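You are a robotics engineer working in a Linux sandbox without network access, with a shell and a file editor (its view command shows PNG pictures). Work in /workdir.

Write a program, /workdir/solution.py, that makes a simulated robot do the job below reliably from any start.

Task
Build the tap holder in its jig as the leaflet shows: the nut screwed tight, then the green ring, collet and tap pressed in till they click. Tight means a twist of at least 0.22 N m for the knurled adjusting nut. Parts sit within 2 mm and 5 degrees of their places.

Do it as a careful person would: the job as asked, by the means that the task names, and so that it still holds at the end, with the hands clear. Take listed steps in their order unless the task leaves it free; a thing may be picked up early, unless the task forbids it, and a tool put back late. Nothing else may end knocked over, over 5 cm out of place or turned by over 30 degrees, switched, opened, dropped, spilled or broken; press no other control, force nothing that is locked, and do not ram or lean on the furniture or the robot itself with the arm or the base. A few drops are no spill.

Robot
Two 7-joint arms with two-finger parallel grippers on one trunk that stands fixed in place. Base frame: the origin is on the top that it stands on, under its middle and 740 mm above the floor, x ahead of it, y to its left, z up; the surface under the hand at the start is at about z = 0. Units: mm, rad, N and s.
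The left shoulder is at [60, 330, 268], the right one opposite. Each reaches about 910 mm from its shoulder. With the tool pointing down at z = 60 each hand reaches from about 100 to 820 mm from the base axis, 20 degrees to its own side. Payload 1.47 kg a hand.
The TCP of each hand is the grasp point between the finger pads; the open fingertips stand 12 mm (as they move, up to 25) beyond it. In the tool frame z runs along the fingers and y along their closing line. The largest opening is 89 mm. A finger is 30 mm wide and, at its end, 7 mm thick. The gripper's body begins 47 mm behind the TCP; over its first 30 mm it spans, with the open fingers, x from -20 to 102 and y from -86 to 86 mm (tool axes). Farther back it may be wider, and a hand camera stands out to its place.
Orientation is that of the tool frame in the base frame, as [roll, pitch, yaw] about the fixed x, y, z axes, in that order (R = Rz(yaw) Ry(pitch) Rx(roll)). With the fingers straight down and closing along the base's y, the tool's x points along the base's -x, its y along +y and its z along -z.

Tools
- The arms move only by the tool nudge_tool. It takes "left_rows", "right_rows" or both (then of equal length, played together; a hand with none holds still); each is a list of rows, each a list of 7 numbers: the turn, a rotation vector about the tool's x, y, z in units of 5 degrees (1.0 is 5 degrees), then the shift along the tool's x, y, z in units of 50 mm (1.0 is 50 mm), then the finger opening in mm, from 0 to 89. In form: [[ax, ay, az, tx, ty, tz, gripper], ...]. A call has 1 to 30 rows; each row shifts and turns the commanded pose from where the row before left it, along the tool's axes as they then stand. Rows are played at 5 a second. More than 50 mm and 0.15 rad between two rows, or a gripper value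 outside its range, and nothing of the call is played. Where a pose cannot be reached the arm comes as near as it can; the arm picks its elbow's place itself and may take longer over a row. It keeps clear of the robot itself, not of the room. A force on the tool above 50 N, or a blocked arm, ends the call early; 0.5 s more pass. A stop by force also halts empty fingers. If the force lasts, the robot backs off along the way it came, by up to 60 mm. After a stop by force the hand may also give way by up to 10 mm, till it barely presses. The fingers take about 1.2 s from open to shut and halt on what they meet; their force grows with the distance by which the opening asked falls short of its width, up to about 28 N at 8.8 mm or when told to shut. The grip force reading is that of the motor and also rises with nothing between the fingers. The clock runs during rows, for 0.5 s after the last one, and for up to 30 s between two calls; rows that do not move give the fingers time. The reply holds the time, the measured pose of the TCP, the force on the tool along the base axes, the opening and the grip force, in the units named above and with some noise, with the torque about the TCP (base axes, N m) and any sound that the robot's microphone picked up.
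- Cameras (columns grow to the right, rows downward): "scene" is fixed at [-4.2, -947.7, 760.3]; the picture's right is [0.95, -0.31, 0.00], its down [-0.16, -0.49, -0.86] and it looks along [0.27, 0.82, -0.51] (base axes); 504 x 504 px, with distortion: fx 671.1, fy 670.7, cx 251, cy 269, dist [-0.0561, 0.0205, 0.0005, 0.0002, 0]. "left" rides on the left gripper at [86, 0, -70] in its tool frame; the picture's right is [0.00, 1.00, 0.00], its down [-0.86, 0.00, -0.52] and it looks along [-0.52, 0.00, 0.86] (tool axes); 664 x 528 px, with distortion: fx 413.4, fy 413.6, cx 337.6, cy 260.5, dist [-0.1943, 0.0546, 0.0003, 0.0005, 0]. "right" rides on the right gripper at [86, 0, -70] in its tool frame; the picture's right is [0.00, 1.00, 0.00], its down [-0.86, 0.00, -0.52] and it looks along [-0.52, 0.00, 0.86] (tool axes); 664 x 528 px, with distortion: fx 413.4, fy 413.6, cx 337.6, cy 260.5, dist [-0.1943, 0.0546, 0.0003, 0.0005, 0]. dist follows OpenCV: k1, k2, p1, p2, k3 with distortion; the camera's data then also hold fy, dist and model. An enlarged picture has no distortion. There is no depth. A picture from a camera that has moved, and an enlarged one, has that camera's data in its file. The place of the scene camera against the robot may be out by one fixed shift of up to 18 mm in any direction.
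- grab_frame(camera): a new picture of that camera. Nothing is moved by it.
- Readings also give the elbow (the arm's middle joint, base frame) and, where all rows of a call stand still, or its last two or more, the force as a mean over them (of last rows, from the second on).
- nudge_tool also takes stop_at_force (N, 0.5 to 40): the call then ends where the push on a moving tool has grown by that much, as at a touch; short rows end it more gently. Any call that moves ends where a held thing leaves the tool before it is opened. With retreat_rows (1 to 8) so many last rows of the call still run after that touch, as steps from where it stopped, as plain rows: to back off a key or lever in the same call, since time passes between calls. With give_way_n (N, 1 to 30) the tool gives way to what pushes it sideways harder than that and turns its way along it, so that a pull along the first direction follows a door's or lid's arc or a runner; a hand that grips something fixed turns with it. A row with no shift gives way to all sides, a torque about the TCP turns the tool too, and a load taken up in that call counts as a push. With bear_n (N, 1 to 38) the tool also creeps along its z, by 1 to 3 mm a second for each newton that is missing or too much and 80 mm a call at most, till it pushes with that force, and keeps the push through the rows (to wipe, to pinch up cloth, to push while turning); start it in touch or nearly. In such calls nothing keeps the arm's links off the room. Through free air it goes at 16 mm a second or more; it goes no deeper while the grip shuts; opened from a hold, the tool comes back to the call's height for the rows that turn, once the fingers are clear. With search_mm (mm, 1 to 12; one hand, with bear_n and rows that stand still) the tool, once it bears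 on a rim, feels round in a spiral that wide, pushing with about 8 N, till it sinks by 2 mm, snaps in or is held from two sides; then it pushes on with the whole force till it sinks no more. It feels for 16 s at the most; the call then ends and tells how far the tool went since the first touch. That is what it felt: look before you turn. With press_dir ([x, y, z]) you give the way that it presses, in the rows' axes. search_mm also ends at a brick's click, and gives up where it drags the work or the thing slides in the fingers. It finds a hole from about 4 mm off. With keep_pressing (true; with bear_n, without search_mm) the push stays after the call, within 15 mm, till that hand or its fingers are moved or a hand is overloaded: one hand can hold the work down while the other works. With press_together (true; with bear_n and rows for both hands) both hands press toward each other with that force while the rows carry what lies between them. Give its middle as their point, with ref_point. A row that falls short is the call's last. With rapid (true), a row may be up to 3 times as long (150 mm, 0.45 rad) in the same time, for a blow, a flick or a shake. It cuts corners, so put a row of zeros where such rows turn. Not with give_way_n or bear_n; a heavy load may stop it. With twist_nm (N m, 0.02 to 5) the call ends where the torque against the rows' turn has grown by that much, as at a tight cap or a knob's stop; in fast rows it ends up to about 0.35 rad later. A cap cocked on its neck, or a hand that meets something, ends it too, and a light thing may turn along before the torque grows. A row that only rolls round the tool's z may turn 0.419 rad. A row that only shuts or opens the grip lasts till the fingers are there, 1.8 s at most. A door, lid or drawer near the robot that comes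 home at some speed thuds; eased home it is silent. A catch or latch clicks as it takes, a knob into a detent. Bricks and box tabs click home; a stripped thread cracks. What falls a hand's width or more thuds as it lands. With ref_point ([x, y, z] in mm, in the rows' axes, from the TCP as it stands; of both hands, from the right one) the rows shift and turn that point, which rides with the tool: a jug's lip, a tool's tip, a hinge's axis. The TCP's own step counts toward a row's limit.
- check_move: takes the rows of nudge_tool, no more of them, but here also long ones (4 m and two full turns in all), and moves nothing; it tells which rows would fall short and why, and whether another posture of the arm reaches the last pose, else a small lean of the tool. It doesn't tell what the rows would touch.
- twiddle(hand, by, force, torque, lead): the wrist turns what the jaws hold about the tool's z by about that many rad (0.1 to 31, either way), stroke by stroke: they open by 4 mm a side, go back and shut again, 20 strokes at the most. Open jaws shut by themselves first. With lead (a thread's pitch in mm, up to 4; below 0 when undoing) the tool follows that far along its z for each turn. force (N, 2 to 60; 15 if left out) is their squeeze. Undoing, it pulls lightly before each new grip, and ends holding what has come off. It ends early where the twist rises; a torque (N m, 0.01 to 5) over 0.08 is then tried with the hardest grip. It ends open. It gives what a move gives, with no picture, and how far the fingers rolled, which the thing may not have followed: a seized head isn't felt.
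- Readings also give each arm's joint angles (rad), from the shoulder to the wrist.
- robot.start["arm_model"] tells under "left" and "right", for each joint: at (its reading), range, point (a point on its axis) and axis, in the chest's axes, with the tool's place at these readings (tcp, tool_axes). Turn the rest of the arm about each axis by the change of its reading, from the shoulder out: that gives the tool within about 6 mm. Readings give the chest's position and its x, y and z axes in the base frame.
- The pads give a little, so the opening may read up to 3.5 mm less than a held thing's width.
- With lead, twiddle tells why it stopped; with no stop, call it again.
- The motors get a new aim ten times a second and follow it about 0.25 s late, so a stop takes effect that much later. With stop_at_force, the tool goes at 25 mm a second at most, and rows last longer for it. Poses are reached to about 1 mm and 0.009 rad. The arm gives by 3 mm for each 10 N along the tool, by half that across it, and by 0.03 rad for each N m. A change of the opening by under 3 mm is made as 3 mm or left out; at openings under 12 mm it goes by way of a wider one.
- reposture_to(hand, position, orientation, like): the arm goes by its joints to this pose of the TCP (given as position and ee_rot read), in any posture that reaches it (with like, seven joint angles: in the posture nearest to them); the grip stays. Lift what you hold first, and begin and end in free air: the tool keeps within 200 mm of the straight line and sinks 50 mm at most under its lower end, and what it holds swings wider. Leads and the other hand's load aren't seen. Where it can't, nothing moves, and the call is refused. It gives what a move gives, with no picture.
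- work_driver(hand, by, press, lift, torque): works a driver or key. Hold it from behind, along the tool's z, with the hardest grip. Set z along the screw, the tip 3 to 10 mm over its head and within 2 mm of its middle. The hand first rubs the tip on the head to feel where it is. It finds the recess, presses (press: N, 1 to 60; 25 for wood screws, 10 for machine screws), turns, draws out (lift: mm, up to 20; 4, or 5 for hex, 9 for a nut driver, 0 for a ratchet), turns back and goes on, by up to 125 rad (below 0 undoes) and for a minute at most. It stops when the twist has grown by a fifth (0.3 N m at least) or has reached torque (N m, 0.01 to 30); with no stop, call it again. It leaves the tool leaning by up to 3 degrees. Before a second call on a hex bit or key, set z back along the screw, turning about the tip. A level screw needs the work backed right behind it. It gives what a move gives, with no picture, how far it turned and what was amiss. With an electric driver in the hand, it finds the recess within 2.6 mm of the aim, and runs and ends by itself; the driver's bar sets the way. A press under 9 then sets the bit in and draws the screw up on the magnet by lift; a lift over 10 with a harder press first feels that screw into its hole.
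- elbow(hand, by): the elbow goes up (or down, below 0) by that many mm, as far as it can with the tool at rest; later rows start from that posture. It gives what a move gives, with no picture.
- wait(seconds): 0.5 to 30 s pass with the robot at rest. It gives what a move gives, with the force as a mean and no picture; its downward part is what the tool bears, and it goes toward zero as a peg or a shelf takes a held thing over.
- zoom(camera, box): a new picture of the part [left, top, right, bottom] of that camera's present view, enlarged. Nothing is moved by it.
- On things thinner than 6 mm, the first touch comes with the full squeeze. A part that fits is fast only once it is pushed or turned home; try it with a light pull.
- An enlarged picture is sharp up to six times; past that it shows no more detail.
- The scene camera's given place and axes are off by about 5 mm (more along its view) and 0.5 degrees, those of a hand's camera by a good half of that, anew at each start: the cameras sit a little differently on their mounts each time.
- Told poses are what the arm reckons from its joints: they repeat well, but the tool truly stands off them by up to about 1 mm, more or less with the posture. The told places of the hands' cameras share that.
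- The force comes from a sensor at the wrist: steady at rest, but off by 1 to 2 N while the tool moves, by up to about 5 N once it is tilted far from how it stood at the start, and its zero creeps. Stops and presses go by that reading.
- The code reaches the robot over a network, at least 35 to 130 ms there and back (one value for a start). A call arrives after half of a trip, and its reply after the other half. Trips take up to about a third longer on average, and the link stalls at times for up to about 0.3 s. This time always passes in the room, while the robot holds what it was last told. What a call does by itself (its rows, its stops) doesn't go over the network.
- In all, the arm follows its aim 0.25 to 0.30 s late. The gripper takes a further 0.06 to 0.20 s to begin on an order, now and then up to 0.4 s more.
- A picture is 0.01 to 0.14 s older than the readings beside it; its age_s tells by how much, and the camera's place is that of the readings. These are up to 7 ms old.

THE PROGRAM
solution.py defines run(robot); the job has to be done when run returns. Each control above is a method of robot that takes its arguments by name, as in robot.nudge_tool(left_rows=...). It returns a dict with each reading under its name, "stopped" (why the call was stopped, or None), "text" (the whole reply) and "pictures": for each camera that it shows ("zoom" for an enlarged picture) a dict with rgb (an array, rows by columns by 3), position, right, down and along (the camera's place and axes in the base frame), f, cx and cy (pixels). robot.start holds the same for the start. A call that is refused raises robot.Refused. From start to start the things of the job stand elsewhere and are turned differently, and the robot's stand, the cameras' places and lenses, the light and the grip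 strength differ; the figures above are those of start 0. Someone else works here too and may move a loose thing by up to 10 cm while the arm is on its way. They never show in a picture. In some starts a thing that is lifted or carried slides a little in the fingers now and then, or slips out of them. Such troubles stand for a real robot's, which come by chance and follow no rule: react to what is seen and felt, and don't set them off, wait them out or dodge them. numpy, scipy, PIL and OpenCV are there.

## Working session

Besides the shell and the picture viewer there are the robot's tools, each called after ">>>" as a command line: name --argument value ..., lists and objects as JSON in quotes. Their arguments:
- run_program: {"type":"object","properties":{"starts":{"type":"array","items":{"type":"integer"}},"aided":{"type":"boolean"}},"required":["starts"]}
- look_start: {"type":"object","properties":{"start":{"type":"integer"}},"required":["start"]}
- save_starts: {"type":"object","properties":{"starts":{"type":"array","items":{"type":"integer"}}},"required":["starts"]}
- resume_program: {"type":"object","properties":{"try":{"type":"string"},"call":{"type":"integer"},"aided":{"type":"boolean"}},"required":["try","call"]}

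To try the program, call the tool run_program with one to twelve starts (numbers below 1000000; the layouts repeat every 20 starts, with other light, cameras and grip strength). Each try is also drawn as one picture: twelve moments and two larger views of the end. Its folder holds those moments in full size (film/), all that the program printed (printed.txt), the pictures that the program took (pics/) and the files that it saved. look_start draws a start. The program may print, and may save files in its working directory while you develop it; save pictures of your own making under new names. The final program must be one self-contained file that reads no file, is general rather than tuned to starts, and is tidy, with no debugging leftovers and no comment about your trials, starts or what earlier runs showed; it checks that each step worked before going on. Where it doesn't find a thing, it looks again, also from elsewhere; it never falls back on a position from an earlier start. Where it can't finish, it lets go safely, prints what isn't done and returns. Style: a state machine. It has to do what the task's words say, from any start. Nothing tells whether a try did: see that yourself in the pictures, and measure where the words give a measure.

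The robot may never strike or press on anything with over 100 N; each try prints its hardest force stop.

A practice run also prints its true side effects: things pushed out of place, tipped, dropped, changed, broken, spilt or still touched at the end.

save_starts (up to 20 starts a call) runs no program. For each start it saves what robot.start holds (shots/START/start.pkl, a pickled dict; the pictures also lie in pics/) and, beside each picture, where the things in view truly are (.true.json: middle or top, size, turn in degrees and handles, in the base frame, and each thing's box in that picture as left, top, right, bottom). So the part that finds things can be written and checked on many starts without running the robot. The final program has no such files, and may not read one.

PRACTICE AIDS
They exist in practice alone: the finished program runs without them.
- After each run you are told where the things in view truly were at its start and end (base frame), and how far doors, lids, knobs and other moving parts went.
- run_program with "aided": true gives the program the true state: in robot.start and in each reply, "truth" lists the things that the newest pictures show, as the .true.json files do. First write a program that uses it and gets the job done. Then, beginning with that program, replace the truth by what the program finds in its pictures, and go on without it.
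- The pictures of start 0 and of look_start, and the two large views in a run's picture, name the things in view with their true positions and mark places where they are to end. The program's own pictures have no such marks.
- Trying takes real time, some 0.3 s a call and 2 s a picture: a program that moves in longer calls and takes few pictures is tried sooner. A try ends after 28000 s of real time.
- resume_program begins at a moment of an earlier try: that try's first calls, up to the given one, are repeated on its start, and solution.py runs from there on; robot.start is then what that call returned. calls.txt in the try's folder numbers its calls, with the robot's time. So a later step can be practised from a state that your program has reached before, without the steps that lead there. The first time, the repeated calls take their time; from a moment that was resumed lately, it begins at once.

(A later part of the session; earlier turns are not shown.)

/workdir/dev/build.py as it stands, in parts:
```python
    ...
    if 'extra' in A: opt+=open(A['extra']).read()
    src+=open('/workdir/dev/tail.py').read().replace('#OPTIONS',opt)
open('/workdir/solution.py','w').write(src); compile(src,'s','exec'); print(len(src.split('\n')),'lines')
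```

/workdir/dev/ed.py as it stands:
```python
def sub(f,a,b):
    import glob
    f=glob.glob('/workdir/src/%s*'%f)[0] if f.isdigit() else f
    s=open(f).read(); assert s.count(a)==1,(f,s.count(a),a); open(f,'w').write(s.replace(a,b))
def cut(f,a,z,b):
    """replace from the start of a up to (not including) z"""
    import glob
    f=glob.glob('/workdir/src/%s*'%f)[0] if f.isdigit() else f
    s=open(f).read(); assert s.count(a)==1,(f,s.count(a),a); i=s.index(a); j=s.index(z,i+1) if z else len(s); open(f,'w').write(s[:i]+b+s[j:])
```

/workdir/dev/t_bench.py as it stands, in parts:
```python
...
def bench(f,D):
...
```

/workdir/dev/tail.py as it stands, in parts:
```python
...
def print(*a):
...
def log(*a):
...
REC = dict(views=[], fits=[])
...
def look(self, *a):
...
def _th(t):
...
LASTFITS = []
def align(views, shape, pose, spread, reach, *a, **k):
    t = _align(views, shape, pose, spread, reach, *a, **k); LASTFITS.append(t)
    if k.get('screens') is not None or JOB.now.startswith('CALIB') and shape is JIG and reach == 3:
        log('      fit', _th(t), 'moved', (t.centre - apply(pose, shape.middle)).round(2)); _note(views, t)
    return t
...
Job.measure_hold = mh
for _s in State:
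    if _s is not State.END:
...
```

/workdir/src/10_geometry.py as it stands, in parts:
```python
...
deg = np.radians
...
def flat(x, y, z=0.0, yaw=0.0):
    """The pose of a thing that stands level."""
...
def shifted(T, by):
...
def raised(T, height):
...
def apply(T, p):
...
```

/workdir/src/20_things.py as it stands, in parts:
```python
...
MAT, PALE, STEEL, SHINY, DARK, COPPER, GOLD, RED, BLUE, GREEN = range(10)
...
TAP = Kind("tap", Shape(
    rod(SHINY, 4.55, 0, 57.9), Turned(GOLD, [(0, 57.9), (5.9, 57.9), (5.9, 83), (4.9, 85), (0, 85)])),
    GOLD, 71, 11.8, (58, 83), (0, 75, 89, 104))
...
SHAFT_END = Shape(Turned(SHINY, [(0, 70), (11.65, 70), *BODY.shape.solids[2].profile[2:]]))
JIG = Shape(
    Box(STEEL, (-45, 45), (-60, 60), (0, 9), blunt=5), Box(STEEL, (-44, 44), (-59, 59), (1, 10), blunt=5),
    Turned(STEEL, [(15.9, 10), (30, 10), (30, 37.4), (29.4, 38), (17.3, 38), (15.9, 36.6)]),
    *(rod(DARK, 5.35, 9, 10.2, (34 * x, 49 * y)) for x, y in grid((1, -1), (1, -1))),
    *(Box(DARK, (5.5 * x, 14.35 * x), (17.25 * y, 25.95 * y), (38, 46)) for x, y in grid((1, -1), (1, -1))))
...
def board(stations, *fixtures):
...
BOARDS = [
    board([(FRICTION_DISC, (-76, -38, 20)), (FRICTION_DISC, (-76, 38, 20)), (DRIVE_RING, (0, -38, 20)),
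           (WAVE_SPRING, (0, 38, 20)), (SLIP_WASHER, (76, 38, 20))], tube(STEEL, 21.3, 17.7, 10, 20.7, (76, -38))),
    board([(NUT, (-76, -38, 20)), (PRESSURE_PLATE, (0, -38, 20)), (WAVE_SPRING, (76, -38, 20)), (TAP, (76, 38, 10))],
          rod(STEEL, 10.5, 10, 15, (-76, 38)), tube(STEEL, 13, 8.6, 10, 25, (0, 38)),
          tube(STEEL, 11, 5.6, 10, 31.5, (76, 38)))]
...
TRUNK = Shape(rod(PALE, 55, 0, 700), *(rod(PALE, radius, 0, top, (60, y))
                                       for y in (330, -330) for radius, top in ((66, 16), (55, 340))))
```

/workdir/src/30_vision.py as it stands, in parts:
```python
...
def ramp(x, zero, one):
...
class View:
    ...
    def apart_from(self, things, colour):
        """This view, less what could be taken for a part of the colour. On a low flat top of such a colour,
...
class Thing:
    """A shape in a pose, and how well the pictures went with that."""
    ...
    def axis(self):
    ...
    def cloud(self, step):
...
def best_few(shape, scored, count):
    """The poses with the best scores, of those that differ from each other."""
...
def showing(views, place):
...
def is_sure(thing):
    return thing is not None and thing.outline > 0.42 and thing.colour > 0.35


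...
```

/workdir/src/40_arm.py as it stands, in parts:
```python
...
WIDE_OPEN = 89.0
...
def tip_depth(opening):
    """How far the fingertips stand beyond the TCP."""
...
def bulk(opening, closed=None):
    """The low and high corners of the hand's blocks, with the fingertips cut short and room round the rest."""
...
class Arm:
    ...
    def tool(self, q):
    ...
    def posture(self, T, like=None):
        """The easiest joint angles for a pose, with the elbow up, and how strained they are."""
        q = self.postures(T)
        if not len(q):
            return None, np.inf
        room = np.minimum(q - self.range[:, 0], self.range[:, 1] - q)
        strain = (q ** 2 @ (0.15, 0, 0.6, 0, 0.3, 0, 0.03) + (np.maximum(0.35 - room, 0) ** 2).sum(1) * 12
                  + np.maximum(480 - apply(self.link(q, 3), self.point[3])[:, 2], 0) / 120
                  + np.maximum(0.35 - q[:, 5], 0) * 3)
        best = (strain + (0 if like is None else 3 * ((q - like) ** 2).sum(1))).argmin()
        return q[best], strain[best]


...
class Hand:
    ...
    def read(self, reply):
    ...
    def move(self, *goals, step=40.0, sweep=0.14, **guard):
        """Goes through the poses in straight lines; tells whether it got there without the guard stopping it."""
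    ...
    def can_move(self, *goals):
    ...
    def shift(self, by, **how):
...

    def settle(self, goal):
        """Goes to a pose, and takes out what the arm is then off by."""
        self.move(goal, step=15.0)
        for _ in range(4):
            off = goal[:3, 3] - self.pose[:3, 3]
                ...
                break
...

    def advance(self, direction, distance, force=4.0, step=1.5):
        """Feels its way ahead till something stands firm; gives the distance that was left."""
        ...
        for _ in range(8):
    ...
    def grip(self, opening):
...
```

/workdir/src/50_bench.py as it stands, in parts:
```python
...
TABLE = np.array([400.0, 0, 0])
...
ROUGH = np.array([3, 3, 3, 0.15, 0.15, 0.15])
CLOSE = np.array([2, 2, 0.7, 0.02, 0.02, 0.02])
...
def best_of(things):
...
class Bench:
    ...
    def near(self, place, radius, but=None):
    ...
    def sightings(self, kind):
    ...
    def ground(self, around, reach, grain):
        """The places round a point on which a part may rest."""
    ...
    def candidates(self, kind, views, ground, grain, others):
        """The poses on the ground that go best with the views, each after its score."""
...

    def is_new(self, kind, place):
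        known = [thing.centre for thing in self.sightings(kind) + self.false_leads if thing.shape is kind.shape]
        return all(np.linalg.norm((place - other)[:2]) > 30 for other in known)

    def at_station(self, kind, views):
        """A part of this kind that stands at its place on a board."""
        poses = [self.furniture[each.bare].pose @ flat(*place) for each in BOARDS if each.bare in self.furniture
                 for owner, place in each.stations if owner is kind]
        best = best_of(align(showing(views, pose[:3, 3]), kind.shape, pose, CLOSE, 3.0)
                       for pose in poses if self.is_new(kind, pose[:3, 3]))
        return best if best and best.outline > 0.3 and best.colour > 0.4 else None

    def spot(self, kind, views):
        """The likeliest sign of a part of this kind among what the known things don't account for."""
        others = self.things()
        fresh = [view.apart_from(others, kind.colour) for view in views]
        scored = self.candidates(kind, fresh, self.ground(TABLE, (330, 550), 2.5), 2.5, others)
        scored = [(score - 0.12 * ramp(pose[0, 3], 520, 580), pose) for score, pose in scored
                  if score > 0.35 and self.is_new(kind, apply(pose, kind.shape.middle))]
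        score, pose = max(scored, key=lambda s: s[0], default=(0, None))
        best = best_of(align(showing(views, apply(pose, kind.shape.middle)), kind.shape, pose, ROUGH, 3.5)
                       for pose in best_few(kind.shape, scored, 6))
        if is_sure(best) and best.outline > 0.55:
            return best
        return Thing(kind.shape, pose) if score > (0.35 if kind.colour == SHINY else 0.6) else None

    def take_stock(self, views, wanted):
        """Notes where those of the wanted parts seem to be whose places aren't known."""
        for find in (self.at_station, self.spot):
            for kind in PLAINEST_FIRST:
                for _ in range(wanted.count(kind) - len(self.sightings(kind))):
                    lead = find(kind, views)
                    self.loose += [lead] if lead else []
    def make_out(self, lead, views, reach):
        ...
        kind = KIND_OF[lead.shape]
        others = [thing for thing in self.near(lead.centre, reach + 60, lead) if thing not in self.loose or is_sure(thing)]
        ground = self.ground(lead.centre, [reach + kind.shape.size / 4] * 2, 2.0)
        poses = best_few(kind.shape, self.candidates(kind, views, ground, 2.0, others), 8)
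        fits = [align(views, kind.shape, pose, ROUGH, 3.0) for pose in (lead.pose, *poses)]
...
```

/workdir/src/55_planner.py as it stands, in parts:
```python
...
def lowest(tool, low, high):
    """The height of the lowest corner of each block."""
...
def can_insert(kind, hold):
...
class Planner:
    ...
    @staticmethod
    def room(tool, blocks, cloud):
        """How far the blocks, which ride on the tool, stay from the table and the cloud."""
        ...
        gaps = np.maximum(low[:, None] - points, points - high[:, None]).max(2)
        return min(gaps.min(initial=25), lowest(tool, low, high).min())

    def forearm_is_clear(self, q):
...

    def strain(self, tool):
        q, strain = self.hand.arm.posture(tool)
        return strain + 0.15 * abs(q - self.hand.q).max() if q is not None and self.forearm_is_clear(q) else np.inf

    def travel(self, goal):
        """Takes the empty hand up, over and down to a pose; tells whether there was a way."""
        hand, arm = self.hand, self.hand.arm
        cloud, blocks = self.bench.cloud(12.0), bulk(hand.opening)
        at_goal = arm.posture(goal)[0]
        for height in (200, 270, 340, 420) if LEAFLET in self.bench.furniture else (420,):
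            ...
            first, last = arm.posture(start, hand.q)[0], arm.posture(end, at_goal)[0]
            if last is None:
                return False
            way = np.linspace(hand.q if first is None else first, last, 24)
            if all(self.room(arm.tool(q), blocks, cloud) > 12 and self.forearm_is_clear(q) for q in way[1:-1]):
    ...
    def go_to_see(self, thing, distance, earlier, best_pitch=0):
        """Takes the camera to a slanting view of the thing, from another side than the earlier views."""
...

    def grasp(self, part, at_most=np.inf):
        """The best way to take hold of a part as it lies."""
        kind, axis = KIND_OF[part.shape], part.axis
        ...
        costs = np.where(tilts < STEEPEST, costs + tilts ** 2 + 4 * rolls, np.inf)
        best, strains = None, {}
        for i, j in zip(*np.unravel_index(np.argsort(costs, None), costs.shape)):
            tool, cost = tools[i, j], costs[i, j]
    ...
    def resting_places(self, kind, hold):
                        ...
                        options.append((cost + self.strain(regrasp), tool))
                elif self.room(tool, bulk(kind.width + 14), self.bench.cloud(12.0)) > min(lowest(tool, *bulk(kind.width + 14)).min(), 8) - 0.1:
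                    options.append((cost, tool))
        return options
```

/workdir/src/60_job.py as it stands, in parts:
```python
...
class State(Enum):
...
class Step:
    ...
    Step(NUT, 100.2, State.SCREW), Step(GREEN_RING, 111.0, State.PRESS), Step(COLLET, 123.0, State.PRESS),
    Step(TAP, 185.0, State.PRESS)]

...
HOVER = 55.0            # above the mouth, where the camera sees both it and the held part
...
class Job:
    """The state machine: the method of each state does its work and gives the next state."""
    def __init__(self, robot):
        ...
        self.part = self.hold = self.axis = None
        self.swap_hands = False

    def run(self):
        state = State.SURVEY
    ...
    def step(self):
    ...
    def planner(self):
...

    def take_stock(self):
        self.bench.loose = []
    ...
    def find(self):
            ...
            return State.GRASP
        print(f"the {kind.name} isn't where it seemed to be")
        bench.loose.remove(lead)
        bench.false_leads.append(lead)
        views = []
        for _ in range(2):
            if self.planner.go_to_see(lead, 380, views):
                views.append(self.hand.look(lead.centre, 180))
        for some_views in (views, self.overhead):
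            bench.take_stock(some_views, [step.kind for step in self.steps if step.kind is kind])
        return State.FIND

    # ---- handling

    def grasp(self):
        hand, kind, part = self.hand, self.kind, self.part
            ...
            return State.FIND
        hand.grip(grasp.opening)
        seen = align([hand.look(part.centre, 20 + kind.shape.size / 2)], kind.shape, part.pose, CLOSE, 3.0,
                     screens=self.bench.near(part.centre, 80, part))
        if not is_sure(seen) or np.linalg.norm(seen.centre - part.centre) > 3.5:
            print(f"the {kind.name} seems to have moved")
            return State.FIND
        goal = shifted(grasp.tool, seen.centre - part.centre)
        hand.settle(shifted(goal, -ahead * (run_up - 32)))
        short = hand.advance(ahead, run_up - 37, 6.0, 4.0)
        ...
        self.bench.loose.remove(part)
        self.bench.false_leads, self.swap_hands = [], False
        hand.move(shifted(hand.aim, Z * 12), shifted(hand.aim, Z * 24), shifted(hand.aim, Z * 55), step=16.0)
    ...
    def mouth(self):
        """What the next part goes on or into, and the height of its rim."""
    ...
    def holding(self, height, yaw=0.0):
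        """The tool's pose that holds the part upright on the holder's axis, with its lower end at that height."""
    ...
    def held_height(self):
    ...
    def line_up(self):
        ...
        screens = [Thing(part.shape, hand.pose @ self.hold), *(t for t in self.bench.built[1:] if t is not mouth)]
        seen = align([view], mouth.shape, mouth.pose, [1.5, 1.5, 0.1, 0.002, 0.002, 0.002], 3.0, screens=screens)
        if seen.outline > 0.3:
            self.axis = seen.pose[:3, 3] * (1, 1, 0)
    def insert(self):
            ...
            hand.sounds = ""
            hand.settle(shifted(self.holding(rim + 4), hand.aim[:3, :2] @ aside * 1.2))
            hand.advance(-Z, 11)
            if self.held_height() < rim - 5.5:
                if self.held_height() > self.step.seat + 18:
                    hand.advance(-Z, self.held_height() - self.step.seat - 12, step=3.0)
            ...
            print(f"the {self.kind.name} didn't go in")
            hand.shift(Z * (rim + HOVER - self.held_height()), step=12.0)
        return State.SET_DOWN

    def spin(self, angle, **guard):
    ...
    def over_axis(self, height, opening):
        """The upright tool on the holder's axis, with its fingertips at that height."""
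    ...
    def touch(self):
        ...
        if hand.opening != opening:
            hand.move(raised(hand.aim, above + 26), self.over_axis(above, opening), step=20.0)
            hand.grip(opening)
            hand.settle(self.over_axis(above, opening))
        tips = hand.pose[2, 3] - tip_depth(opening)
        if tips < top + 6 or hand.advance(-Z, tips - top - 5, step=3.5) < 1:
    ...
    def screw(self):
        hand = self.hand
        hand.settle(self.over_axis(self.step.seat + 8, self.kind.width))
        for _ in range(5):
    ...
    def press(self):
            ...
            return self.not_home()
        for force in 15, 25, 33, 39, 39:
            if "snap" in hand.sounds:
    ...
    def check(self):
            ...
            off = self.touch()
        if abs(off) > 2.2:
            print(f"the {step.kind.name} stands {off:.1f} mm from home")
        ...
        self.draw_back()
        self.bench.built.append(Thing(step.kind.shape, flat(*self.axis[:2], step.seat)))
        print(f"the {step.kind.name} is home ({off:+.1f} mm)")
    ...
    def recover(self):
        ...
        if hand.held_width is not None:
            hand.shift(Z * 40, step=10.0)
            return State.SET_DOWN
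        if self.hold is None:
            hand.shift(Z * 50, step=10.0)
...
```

```bash
cd /workdir && grep -oh "heard[^|]*" runs/020_*/log.txt | sort | uniq -c; python3 - <<'EOF'
exec(open('/workdir/dev/ed.py').read())
sub('30',"thing.outline > 0.42 and thing.colour > 0.35","thing.outline > 0.42 and thing.colour > (0.2 if thing.outline > 0.62 else 0.35)")
sub('40',"+ np.maximum(0.35 - q[:, 5], 0) * 3)","+ np.maximum(0.35 - q[:, 5], 0) * 3 + np.maximum(0.2 - room[:, 3], 0) * 25)")
cut('40',"    def settle(","    def advance","")
# bench
cut('50',"    def is_new(","    def take_stock",'''    def is_new(self, kind, place):
        return all(np.linalg.norm((place - thing.centre)[:2]) > 30 for thing in self.sightings(kind))

    def at_station(self, kind, views):
        """A part of this kind that stands at its place on a board."""
        poses = [self.furniture[each.bare].pose @ flat(*place) for each in BOARDS if each.bare in self.furniture
                 for owner, place in each.stations if owner is kind]
        best = best_of(align(showing(views, pose[:3, 3]), kind.shape, pose, CLOSE, 3.0)
                       for pose in poses if self.is_new(kind, pose[:3, 3]) and self.doubt(pose[:3, 3]) < 0.2)
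        return best if best and best.outline > 0.3 and best.colour > 0.4 else None

    def doubt(self, place):
        """What speaks against a part being at the place: looks there that were in vain, and a far reach."""
        in_vain = sum(np.linalg.norm((place - other)[:2]) < 30 for other in self.false_leads)
        return 0.15 * in_vain + 0.12 * ramp(place[0], 520, 580)

    def spot(self, kind, views):
        """The likeliest sign of a part of this kind among what the known things don't account for."""
        others = self.things()
        fresh = [view.apart_from(others, kind.colour) for view in views]
        scored = self.candidates(kind, fresh, self.ground(TABLE, (330, 550), 2.5), 2.5, others)
        things = [(score, Thing(kind.shape, pose)) for score, pose in scored if score > 0.35]
        things = [(score - self.doubt(t.centre), t) for score, t in things if self.is_new(kind, t.centre)]
        score, lead = max(things, key=lambda s: s[0], default=(0, None))
        nearby = [(score, t.pose) for score, t in things if np.linalg.norm(t.centre - lead.centre) < 60]
        best = best_of(align(showing(views, lead.centre), kind.shape, pose, ROUGH, 3.5)
                       for pose in best_few(kind.shape, nearby, 6))
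        if is_sure(best) and best.outline > 0.55:
            return best
        return lead if score > (0.35 if kind.colour == SHINY else 0.6) else None

''')
sub('50',"""        others = [thing for thing in self.near(lead.centre, reach + 60, lead) if thing not in self.loose or is_sure(thing)]
""","""        others = [thing for thing in self.near(lead.centre, reach + 60, lead)
                  if thing not in self.loose or is_sure(thing)]
""")
# planner
cut('55',"    def strain(self, tool):","    def travel(",'''    def strain(self, tool):
        """How awkward the pose is for the arm."""
        q, strain = self.hand.arm.posture(tool)
        if q is None or not self.forearm_is_clear(q):
            return np.inf
        cramped = 25 - self.room(tool, bulk(WIDE_OPEN), TRUNK.cloud(20.0), table=False)
        return strain + 0.15 * abs(q - self.hand.q).max() + 0.2 * cramped

''')
sub('55',"def room(tool, blocks, cloud):","def room(tool, blocks, cloud, table=True):")
sub('55',"return min(gaps.min(initial=25), lowest(tool, low, high).min())","return min(gaps.min(initial=25), lowest(tool, low, high).min() if table else 25)")
sub('55',"""            if last is None:
                return False
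""","""            if last is None:
                continue
""")
sub('55',"""    def grasp(self, part, at_most=np.inf):
        \"\"\"The best way to take hold of a part as it lies.\"\"\"""","""    def grasp(self, part, failed):
        \"\"\"The best way to take hold of a part as it lies, by choice unlike the tool's poses that have failed.\"\"\"""")
sub('55',"        best, strains = None, {}\n","""        for tool in failed:
            costs += 4 * (np.einsum("...ij,ij->...", tools[..., :3, :3], tool[:3, :3]) > 1 + 2 * np.cos(deg(20)))
        best, at_most, strains = None, np.inf, {}
""")
sub('55',"""                elif self.room(tool, bulk(kind.width + 14), self.bench.cloud(12.0)) > min(lowest(tool, *bulk(kind.width + 14)).min(), 8) - 0.1:
""","""                elif self.room(tool, bulk(kind.width + 14), self.bench.cloud(12.0), table=False) > 8:
""")
# job
sub('60',"Step(TAP, 185.0, State.PRESS)","Step(TAP, 182.3, State.PRESS)")
sub('60',"        self.swap_hands = False\n\n    def run","        self.swap_hands, self.failed_grasps = False, []\n\n    def run")
cut('60',"        print(f\"the {kind.name} isn't where","    # ---- handling",'''        print(f"the {kind.name} isn't where it seemed to be")
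        bench.loose.remove(lead)
        bench.false_leads.append(lead.centre)
        if len(bench.false_leads) % 2 == 0:
            return State.SURVEY
        views = []
        for _ in range(2):
            if self.planner.go_to_see(lead, 380, views):
                views.append(self.hand.look(lead.centre, 180))
        bench.take_stock(views, [step.kind for step in self.steps if step.kind is kind])
        return State.FIND

''')
cut('60',"    def grasp(self):","        hand.grip(grasp.opening)\n        seen",'''    def approach(self):
        """Takes the hand to where a grasp of the part begins; gives the grasp and how far it is from there."""
        for _ in range(4):
            grasp = self.planner.grasp(self.part, self.failed_grasps)
            if grasp is None:
                break
            self.failed_grasps.append(grasp.tool)
            run_up = 40 + tip_depth(self.kind.width) - apply(grasp.hold, self.kind.shape.cloud(4.0))[:, 2].min()
            if self.planner.travel(shifted(grasp.tool, -grasp.tool[:3, 2] * run_up)) and self.hand.can_move(grasp.tool):
                return grasp, run_up
        return None, None

    def grasp(self):
        hand, kind, part = self.hand, self.kind, self.part
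        grasp, run_up = self.approach()
        if grasp is None:
            self.swap_hands, self.failed_grasps = not self.swap_hands, []
            return State.FIND
        ahead = grasp.tool[:3, 2]
''')
sub('60',"""            print(f"the {kind.name} seems to have moved")
""","""            print(f"the {kind.name} seems to have moved")
            self.failed_grasps.pop()
""")
sub('60',"hand.settle(shifted(goal, -ahead * (run_up - 32)))","hand.move(shifted(goal, -ahead * (run_up - 32)), step=15.0)")
sub('60',"self.bench.false_leads, self.swap_hands = [], False","self.bench.false_leads, self.swap_hands, self.failed_grasps = [], False, []")
sub('60',"""        seen = align([view], mouth.shape, mouth.pose, [1.5, 1.5, 0.1, 0.002, 0.002, 0.002], 3.0, screens=screens)
""","""        seen = best_of(align([view], mouth.shape, shifted(mouth.pose, hand.pose[:3, 0] * off),
                             [1.5, 1.5, 0.1, 0.002, 0.002, 0.002], 2.5, screens=screens) for off in (0, 2, -2, 4, -4))
""")
cut('60',"            hand.settle(shifted(self.holding(rim + 4)","                if self.held_height() > self.step.seat + 18","""            hand.move(shifted(self.holding(rim + 4), hand.aim[:3, :2] @ aside * 1.2), step=15.0)
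            hand.advance(-Z, 12, 8.0)
            if self.held_height() < rim - 5.5:
""")
sub('60',"""            hand.shift(Z * (rim + HOVER - self.held_height()), step=12.0)
        return State.SET_DOWN
""","""            hand.shift(Z * (rim + HOVER - self.held_height()), step=12.0)
        return State.RECOVER if self.kind is TAP else State.SET_DOWN
""")
sub('60',"""            hand.move(raised(hand.aim, above + 26), self.over_axis(above, opening), step=20.0)
            hand.grip(opening)
            hand.settle(self.over_axis(above, opening))
""","""            hand.move(raised(hand.aim, above + 26), self.over_axis(above, opening), step=20.0)
            hand.grip(opening)
""")
sub('60',"hand.settle(self.over_axis(self.step.seat + 8, self.kind.width))","hand.move(self.over_axis(self.step.seat + 8, self.kind.width), step=15.0)")
sub('60',"for force in 15, 25, 33, 39, 39:","for force in 20, 30, 39, 39, 39:")
sub('60',"if abs(off) > 2.2:","if abs(off) > (2.2 if step.then is not State.PRESS else 5):")
sub('60',"self.bench.built.append(Thing(step.kind.shape, flat(*self.axis[:2], step.seat)))","self.bench.built.append(Thing(step.kind.shape, shifted(self.bench.furniture[JIG].pose, Z * step.seat)))")
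sub('60',"""            hand.shift(Z * 40, step=10.0)
            return State.SET_DOWN
""","""            hand.shift(Z * 40, step=10.0)
            return State.INSERT if self.kind is TAP and can_insert(TAP, self.hold) else State.SET_DOWN
""")
sub('dev/tail.py',"""    if k.get('screens') is not None or JOB.now.startswith('CALIB') and shape is JIG and reach == 3:
""","""    if k.get('screens') is not None and reach != 2.5:
""")
sub('dev/tail.py',"for _s in State:","""_lu = Job.line_up
def lu(self):
    _lu(self); t = best_of(LASTFITS[-5:]); log('    mouth', _th(t), np.array([t.outline for t in LASTFITS[-5:]])); REC['fits'].append(([len(REC['views']) - 1], 'jig' if t.shape is JIG else 'shaft' if t.shape is SHAFT_END else 'collet', t.pose, t.outline))
Job.line_up = lu
for _s in State:""")
EOF
grep -n settle src/*.py; cat dev/t_bench.py
```

```text
      4 heard: snap
exec(open('/workdir/dev/off.py').read())
N={LEAFLET:'leaflet',JIG:'jig',BOARDS[0].bare:'ring board',BOARDS[1].bare:'fittings board'}
def bench(f,D):
    B=Bench(); F=pickle.load(open('/workdir/dev/furn%s.pkl'%f[23:25],'rb')); B.furniture.update({k:Thing(k,F[n]) for k,n in N.items()})
    tr=[x for x in D['truth'] if x['name']=='leaflet'][0]; B.furniture[LEAFLET]=Thing(LEAFLET,flat(*tr['centre'][:2],0,deg(tr['yaw'])))
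    return B
if __name__=='__main__':
  for f in [FILES[int(i)] for i in sys.argv[1:]]:
    D,V,cams=load(f); tiles=[V['tile_%s%d'%(h,k)] for h in cams for k in (0,1)]
    if not os.path.exists('/workdir/dev/furn%s.pkl'%f[23:25]):
        B=Bench(); B.find_furniture(tiles,tiles); B.furniture[LEAFLET]=B.furniture[TRUNK]; pickle.dump({N[k]:v.pose for k,v in B.furniture.items() if k in N},open('/workdir/dev/furn%s.pkl'%f[23:25],'wb'))
    B=bench(f,D); t=time.time()
    oc=B.candidates
    def cand(kind,*a):
        r=oc(kind,*a); tr=min((x for x in D['truth'] if KINDS.get(x['name']) is kind),key=lambda x:0)
        d=[np.linalg.norm((apply(p,kind.shape.middle)-tr['centre'])[:2]) for s,p in r]
        print('   ',kind.name,'true %.2f false %.2f'%(max([s for (s,p),e in zip(r,d) if e<15]+[0]),max([s for (s,p),e in zip(r,d) if e>30]+[0])),[apply(p,kind.shape.middle).round() for (s,p),e in zip(r,d) if e>30][:1]); return r
    B.candidates=cand
    B.take_stock(tiles,PLAINEST_FIRST+[WAVE_SPRING,FRICTION_DISC])
    print(f[23:25],'t %.1f'%(time.time()-t),' '.join('%s:%.0f(%.2f,%.2f)'%(KIND_OF[b.shape].name[:3],min(np.linalg.norm(b.centre-x['centre']) for x in D['truth'] if KINDS.get(x['name']) is KIND_OF[b.shape]),b.outline,b.colour) for b in B.loose))
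```

```bash
cd /workdir && python3 dev/build.py stop="job.tries>6"
```

```text
1824 lines
```

>>> run_program --starts '[40,42,43,44,46,47,53,54]' --aided true

```text
start 40: the program ran to its end; ended at 153 s after 97 calls; force stops 0; side effects: cl body is still touched; picture: runs/023_start40/film.png
truly, at the start (base frame, mm): holder body middle [489.0, 120.0, 24.0], turned 89.0 degrees; friction disc middle [293.0, 355.0, 22.0], turned -83.0 degrees; drive ring middle [227.0, 270.0, 25.0], turned -83.0 degrees; friction disc middle [218.0, 346.0, 22.0], turned -83.0 degrees; pressure plate middle [297.0, -139.0, 23.0], turned -111.0 degrees; wave spring middle [302.0, 279.0, 23.0], turned -83.0 degrees; wave spring middle [271.0, -210.0, 23.0], turned -111.0 degrees; slip washer middle [311.0, 204.0, 22.0], turned -83.0 degrees; knurled adjusting nut middle [324.0, -68.0, 26.0], turned -111.0 degrees; size ring middle [294.0, 59.0, 11.0], turned 108.0 degrees; tap collet middle [358.0, -205.0, 21.0], turned 9.0 degrees; machine tap middle [342.0, -237.0, 53.0], turned -111.0 degrees; ring board middle [265.0, 275.0, 13.0], turned -83.0 degrees; leaflet middle [596.0, 279.0, 133.0], turned -78.0 degrees; fittings board middle [333.0, -153.0, 16.0], turned -111.0 degrees
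truly, at the end (base frame, mm): holder body middle [489.0, 120.0, 239.0], turned 89.0 degrees; friction disc middle [293.0, 355.0, 22.0], turned -83.0 degrees; drive ring middle [227.0, 270.0, 25.0], turned -83.0 degrees; friction disc middle [218.0, 346.0, 22.0], turned -83.0 degrees; pressure plate middle [297.0, -139.0, 23.0], turned -111.0 degrees; wave spring middle [302.0, 279.0, 23.0], turned -83.0 degrees; wave spring middle [271.0, -210.0, 23.0], turned -111.0 degrees; slip washer middle [311.0, 204.0, 22.0], turned -83.0 degrees; knurled adjusting nut middle [324.0, -68.0, 26.0], turned -111.0 degrees; size ring middle [294.0, 59.0, 11.0], turned 108.0 degrees; tap collet middle [358.0, -205.0, 21.0], turned 9.0 degrees; machine tap middle [342.0, -237.0, 53.0], turned -111.0 degrees; leaflet middle [596.0, 279.0, 133.0], turned -78.0 degrees; ring board middle [265.0, 275.0, 13.0], turned -83.0 degrees; fittings board middle [333.0, -153.0, 16.0], turned -111.0 degrees
set_down: no place to put the part down
set_down: no place to put the part down
set_down: no place to put the part down
set_down: no place to put the part down
set_down: no place to put the part down

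start 42: the program ran to its end; ended at 980 s after 599 calls; force stops 0; side effects: none; picture: runs/023_start42/film.png
truly, at the start (base frame, mm): holder body middle [137.0, 107.0, 48.0], turned 16.0 degrees; friction disc middle [328.0, 233.0, 22.0], turned -78.0 degrees; drive ring middle [269.0, 144.0, 25.0], turned -78.0 degrees; friction disc middle [254.0, 218.0, 22.0], turned -78.0 degrees; pressure plate middle [201.0, -319.0, 23.0], turned -93.0 degrees; wave spring middle [343.0, 159.0, 23.0], turned -78.0 degrees; wave spring middle [198.0, -395.0, 23.0], turned -93.0 degrees; slip washer middle [359.0, 85.0, 22.0], turned -78.0 degrees; knurled adjusting nut middle [205.0, -243.0, 26.0], turned -93.0 degrees; size ring middle [393.0, -122.0, 5.0], turned 61.0 degrees; tap collet middle [303.0, -431.0, 20.0], turned 131.0 degrees; machine tap middle [274.0, -398.0, 53.0], turned -93.0 degrees; leaflet middle [540.0, -76.0, 133.0], turned -91.0 degrees; ring board middle [306.0, 151.0, 13.0], turned -78.0 degrees; fittings board middle [239.0, -321.0, 16.0], turned -93.0 degrees
truly, at the end (base frame, mm): friction disc middle [300.0, -100.0, 68.0], turned -79.0 degrees; drive ring middle [300.0, -100.0, 61.0], turned -78.0 degrees; friction disc middle [300.0, -100.0, 55.0], turned -79.0 degrees; wave spring middle [300.0, -99.0, 77.0], turned -78.0 degrees; slip washer middle [300.0, -99.0, 86.0], turned -79.0 degrees; size ring middle [300.0, -100.0, 106.0], turned 62.0 degrees; tap collet middle [301.0, -433.0, 20.0], turned 171.0 degrees; machine tap middle [274.0, -398.0, 53.0], turned -93.0 degrees; screw carton middle [630.0, 460.0, 30.0], turned -82.0 degrees
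the friction disc didn't go in
the drive ring seems to have moved
the wave spring didn't go in
the collet isn't where it seemed to be
the collet isn't where it seemed to be
the collet isn't where it seemed to be
the collet seems to have moved
the collet isn't where it seemed to be

start 43: the program ran to its end; ended at 1025 s after 622 calls; force stops 0; side effects: none; picture: runs/023_start43/film.png
truly, at the start (base frame, mm): holder body middle [168.0, 168.0, 48.0], turned -26.0 degrees; friction disc middle [431.0, 375.0, 22.0], turned -90.0 degrees; drive ring middle [355.0, 299.0, 25.0], turned -90.0 degrees; friction disc middle [355.0, 375.0, 22.0], turned -90.0 degrees; pressure plate middle [231.0, -191.0, 23.0], turned -75.0 degrees; wave spring middle [431.0, 299.0, 23.0], turned -90.0 degrees; wave spring middle [251.0, -264.0, 23.0], turned -75.0 degrees; slip washer middle [430.0, 223.0, 22.0], turned -90.0 degrees; knurled adjusting nut middle [212.0, -117.0, 26.0], turned -75.0 degrees; size ring middle [227.0, 47.0, 5.0], turned -85.0 degrees; tap collet middle [256.0, -72.0, 21.0], turned 151.0 degrees; machine tap middle [324.0, -245.0, 53.0], turned -75.0 degrees; fittings board middle [268.0, -181.0, 16.0], turned -75.0 degrees; leaflet middle [635.0, 170.0, 133.0], turned -77.0 degrees
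truly, at the end (base frame, mm): holder body middle [350.0, 50.0, 63.0], turned -90.0 degrees; friction disc middle [351.0, 50.0, 68.0], turned -91.0 degrees; drive ring middle [351.0, 50.0, 61.0], turned -91.0 degrees; friction disc middle [351.0, 50.0, 55.0], turned -91.0 degrees; pressure plate middle [351.0, 50.0, 72.0], turned -75.0 degrees; wave spring middle [351.0, 50.0, 77.0], turned -89.0 degrees; wave spring middle [351.0, 50.0, 82.0], turned -75.0 degrees; slip washer middle [351.0, 50.0, 86.0], turned -91.0 degrees; knurled adjusting nut middle [350.0, 50.0, 94.0], turned -96.0 degrees; size ring middle [350.0, 50.0, 106.0], turned -85.0 degrees; tap collet middle [350.0, 50.0, 109.0], turned 101.0 degrees; machine tap middle [350.0, 50.0, 140.0], turned -77.0 degrees
the wave spring didn't go in
the green ring didn't go in
the collet isn't where it seemed to be
the tap holder is built

start 44: the program ran to its end; ended at 933 s after 571 calls; force stops 0; side effects: none; picture: runs/023_start44/film.png
truly, at the start (base frame, mm): holder body middle [202.0, 169.0, 48.0], turned -51.0 degrees; friction disc middle [423.0, 257.0, 22.0], turned -88.0 degrees; drive ring middle [350.0, 179.0, 25.0], turned -88.0 degrees; friction disc middle [347.0, 254.0, 22.0], turned -88.0 degrees; pressure plate middle [302.0, -215.0, 23.0], turned -90.0 degrees; wave spring middle [426.0, 181.0, 23.0], turned -88.0 degrees; wave spring middle [302.0, -291.0, 23.0], turned -90.0 degrees; slip washer middle [429.0, 105.0, 22.0], turned -88.0 degrees; knurled adjusting nut middle [302.0, -139.0, 26.0], turned -90.0 degrees; size ring middle [486.0, -238.0, 5.0], turned 75.0 degrees; tap collet middle [233.0, -242.0, 11.0], turned -27.0 degrees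; machine tap middle [378.0, -291.0, 53.0], turned -90.0 degrees; fittings board middle [340.0, -215.0, 16.0], turned -90.0 degrees; ring board middle [388.0, 180.0, 13.0], turned -88.0 degrees; leaflet middle [610.0, 63.0, 133.0], turned -84.0 degrees; tap box middle [670.0, -420.0, 11.0], turned -86.0 degrees
truly, at the end (base frame, mm): holder body middle [350.0, 0.0, 63.0], turned -90.0 degrees; friction disc middle [351.0, 0.0, 68.0], turned -88.0 degrees; drive ring middle [350.0, 0.0, 61.0], turned -88.0 degrees; friction disc middle [351.0, 0.0, 55.0], turned -88.0 degrees; pressure plate middle [351.0, 0.0, 72.0], turned -90.0 degrees; wave spring middle [351.0, 0.0, 77.0], turned -90.0 degrees; slip washer middle [351.0, 1.0, 86.0], turned -88.0 degrees; knurled adjusting nut middle [350.0, 0.0, 94.0], turned -10.0 degrees; size ring middle [350.0, 0.0, 106.0], turned 71.0 degrees; tap collet middle [330.0, -434.0, 15.0], turned 1.0 degrees; machine tap middle [378.0, -291.0, 53.0], turned -90.0 degrees; fittings board middle [340.0, -215.0, 16.0], turned -90.0 degrees; tap box middle [670.0, -420.0, 11.0], turned -86.0 degrees; tap box middle [715.0, -430.0, 11.0], turned -93.0 degrees
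the body's dogs didn't find the slots
the friction disc didn't go in
the adjusting nut didn't go in
the adjusting nut didn't go in
the adjusting nut didn't go in
set_down: the arm fell short
recover: the arm fell short
recover: the arm fell short
recover: the arm fell short
recover: the arm fell short
recover: the arm fell short

start 46: the program ran to its end; ended at 895 s after 552 calls; force stops 0; side effects: cl collet is still touched; picture: runs/023_start46/film.png
truly, at the start (base frame, mm): holder body middle [398.0, 121.0, 48.0], turned -120.0 degrees; friction disc middle [278.0, 205.0, 22.0], turned -110.0 degrees; drive ring middle [180.0, 160.0, 25.0], turned -110.0 degrees; friction disc middle [206.0, 231.0, 22.0], turned -110.0 degrees; pressure plate middle [208.0, -203.0, 23.0], turned -88.0 degrees; wave spring middle [252.0, 134.0, 23.0], turned -110.0 degrees; wave spring middle [211.0, -279.0, 23.0], turned -88.0 degrees; slip washer middle [226.0, 62.0, 22.0], turned -110.0 degrees; knurled adjusting nut middle [205.0, -127.0, 26.0], turned -88.0 degrees; size ring middle [447.0, -195.0, 5.0], turned 46.0 degrees; tap collet middle [263.0, -45.0, 11.0], turned -118.0 degrees; machine tap middle [287.0, -276.0, 53.0], turned -88.0 degrees; leaflet middle [642.0, 107.0, 133.0], turned -99.0 degrees; ring board middle [216.0, 147.0, 13.0], turned -110.0 degrees; fittings board middle [246.0, -201.0, 16.0], turned -88.0 degrees
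truly, at the end (base frame, mm): holder body middle [350.0, 0.0, 63.0], turned -90.0 degrees; friction disc middle [350.0, 0.0, 55.0], turned -110.0 degrees; drive ring middle [351.0, 0.0, 61.0], turned -109.0 degrees; pressure plate middle [350.0, 0.0, 72.0], turned -88.0 degrees; wave spring middle [350.0, 0.0, 77.0], turned -111.0 degrees; wave spring middle [351.0, 0.0, 82.0], turned -58.0 degrees; slip washer middle [350.0, 0.0, 86.0], turned -110.0 degrees; knurled adjusting nut middle [350.0, 0.0, 94.0], turned -109.0 degrees; size ring middle [350.0, 0.0, 106.0], turned 45.0 degrees; tap collet middle [263.0, -45.0, 266.0], turned -118.0 degrees; machine tap middle [287.0, -276.0, 53.0], turned -88.0 degrees; fittings board middle [246.0, -201.0, 16.0], turned -88.0 degrees; ring board middle [216.0, 147.0, 13.0], turned -110.0 degrees
the wave spring didn't go in
the adjusting nut didn't go in
the green ring didn't go in
set_down: no place to put the part down
set_down: no place to put the part down
set_down: no place to put the part down
set_down: no place to put the part down
set_down: no place to put the part down
set_down: no place to put the part down

start 47: the program ran to its end; ended at 192 s after 109 calls; force stops 0; side effects: cl body is still touched; picture: runs/023_start47/film.png
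truly, at the start (base frame, mm): holder body middle [486.0, 84.0, 22.0], turned -64.0 degrees; friction disc middle [248.0, 229.0, 22.0], turned -84.0 degrees; drive ring middle [180.0, 146.0, 25.0], turned -84.0 degrees; friction disc middle [172.0, 221.0, 22.0], turned -84.0 degrees; pressure plate middle [256.0, -233.0, 23.0], turned -100.0 degrees; wave spring middle [256.0, 154.0, 23.0], turned -84.0 degrees; wave spring middle [243.0, -308.0, 23.0], turned -100.0 degrees; slip washer middle [264.0, 78.0, 22.0], turned -84.0 degrees; knurled adjusting nut middle [270.0, -159.0, 26.0], turned -100.0 degrees; size ring middle [297.0, -58.0, 11.0], turned 45.0 degrees; tap collet middle [453.0, -193.0, 11.0], turned 106.0 degrees; machine tap middle [317.0, -322.0, 53.0], turned -100.0 degrees; fittings board middle [294.0, -240.0, 16.0], turned -100.0 degrees; leaflet middle [633.0, 79.0, 133.0], turned -86.0 degrees; ring board middle [218.0, 150.0, 13.0], turned -84.0 degrees; tap box middle [670.0, -420.0, 11.0], turned -86.0 degrees
truly, at the end (base frame, mm): holder body middle [486.0, 83.0, 197.0], turned -64.0 degrees; friction disc middle [248.0, 229.0, 22.0], turned -84.0 degrees; wave spring middle [256.0, 154.0, 23.0], turned -84.0 degrees; wave spring middle [243.0, -308.0, 23.0], turned -100.0 degrees; slip washer middle [264.0, 78.0, 22.0], turned -84.0 degrees; knurled adjusting nut middle [270.0, -159.0, 26.0], turned -100.0 degrees; size ring middle [297.0, -58.0, 11.0], turned 45.0 degrees; tap collet middle [453.0, -193.0, 11.0], turned 106.0 degrees; machine tap middle [317.0, -322.0, 53.0], turned -100.0 degrees; leaflet middle [633.0, 79.0, 133.0], turned -86.0 degrees; ring board middle [218.0, 150.0, 13.0], turned -84.0 degrees; fittings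 board middle [294.0, -240.0, 16.0], turned -100.0 degrees
set_down: no place to put the part down
set_down: no place to put the part down
set_down: no place to put the part down
set_down: no place to put the part down

start 53: the program ran to its end; ended at 1042 s after 632 calls; force stops 0; side effects: none; picture: runs/023_start53/film.png
truly, at the start (base frame, mm): holder body middle [151.0, 111.0, 48.0], turned 1.0 degrees; friction disc middle [419.0, 219.0, 22.0], turned -96.0 degrees; drive ring middle [336.0, 151.0, 25.0], turned -96.0 degrees; friction disc middle [343.0, 227.0, 22.0], turned -96.0 degrees; pressure plate middle [207.0, -209.0, 23.0], turned -63.0 degrees; wave spring middle [411.0, 144.0, 23.0], turned -96.0 degrees; wave spring middle [241.0, -277.0, 23.0], turned -63.0 degrees; slip washer middle [404.0, 68.0, 22.0], turned -96.0 degrees; knurled adjusting nut middle [172.0, -141.0, 26.0], turned -63.0 degrees; size ring middle [219.0, -75.0, 15.0], turned -37.0 degrees; tap collet middle [206.0, -369.0, 11.0], turned -153.0 degrees; machine tap middle [309.0, -242.0, 53.0], turned -63.0 degrees; ring board middle [373.0, 147.0, 13.0], turned -96.0 degrees; leaflet middle [585.0, -55.0, 133.0], turned -93.0 degrees; fittings board middle [240.0, -192.0, 16.0], turned -63.0 degrees
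truly, at the end (base frame, mm): holder body middle [350.0, -50.0, 63.0], turned 91.0 degrees; friction disc middle [351.0, -50.0, 68.0], turned -94.0 degrees; drive ring middle [350.0, -50.0, 61.0], turned -96.0 degrees; friction disc middle [351.0, -50.0, 55.0], turned -96.0 degrees; pressure plate middle [351.0, -49.0, 72.0], turned -63.0 degrees; wave spring middle [351.0, -50.0, 77.0], turned -96.0 degrees; slip washer middle [351.0, -50.0, 86.0], turned -96.0 degrees; knurled adjusting nut middle [350.0, -50.0, 94.0], turned -71.0 degrees; size ring middle [350.0, -50.0, 106.0], turned -37.0 degrees; tap collet middle [350.0, -50.0, 109.0], turned -95.0 degrees; machine tap middle [350.0, -50.0, 141.0], turned -61.0 degrees; fittings board middle [240.0, -192.0, 16.0], turned -63.0 degrees; leaflet middle [585.0, -55.0, 133.0], turned -93.0 degrees; ring board middle [373.0, 147.0, 13.0], turned -96.0 degrees
press: the arm fell short
recover: the arm fell short
the tap isn't where it seemed to be

start 54: the program ran to its end; ended at 1024 s after 642 calls; force stops 0; side effects: cl tap is still touched; picture: runs/023_start54/film.png
truly, at the start (base frame, mm): holder body middle [204.0, 376.0, 48.0], turned 49.0 degrees; friction disc middle [328.0, 226.0, 22.0], turned -111.0 degrees; drive ring middle [229.0, 183.0, 25.0], turned -111.0 degrees; friction disc middle [257.0, 254.0, 22.0], turned -111.0 degrees; pressure plate middle [231.0, -211.0, 23.0], turned -111.0 degrees; wave spring middle [300.0, 155.0, 23.0], turned -111.0 degrees; wave spring middle [204.0, -282.0, 23.0], turned -111.0 degrees; slip washer middle [272.0, 85.0, 22.0], turned -111.0 degrees; knurled adjusting nut middle [257.0, -140.0, 26.0], turned -111.0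 degrees; size ring middle [370.0, -149.0, 13.0], turned 55.0 degrees; tap collet middle [329.0, -320.0, 11.0], turned -149.0 degrees; machine tap middle [275.0, -309.0, 53.0], turned -111.0 degrees; leaflet middle [633.0, 16.0, 133.0], turned -87.0 degrees; fittings board middle [266.0, -225.0, 16.0], turned -111.0 degrees; ring board middle [265.0, 169.0, 13.0], turned -111.0 degrees
truly, at the end (base frame, mm): holder body middle [350.0, 0.0, 63.0], turned 90.0 degrees; friction disc middle [350.0, 0.0, 55.0], turned -112.0 degrees; drive ring middle [350.0, 0.0, 61.0], turned -111.0 degrees; friction disc middle [350.0, 0.0, 68.0], turned -111.0 degrees; pressure plate middle [351.0, 0.0, 72.0], turned -111.0 degrees; wave spring middle [350.0, 0.0, 77.0], turned -113.0 degrees; slip washer middle [351.0, 0.0, 86.0], turned -112.0 degrees; tap collet middle [350.0, 0.0, 109.0], turned -56.0 degrees; machine tap middle [476.0, 40.0, 181.0], turned -79.0 degrees; leaflet middle [633.0, 16.0, 133.0], turned -87.0 degrees; ring board middle [265.0, 169.0, 13.0], turned -111.0 degrees; fittings board middle [266.0, -225.0, 16.0], turned -111.0 degrees
the tap isn't where it seemed to be
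set_down: no place to put the part down
set_down: no place to put the part down
set_down: no place to put the part down
set_down: no place to put the part down
```

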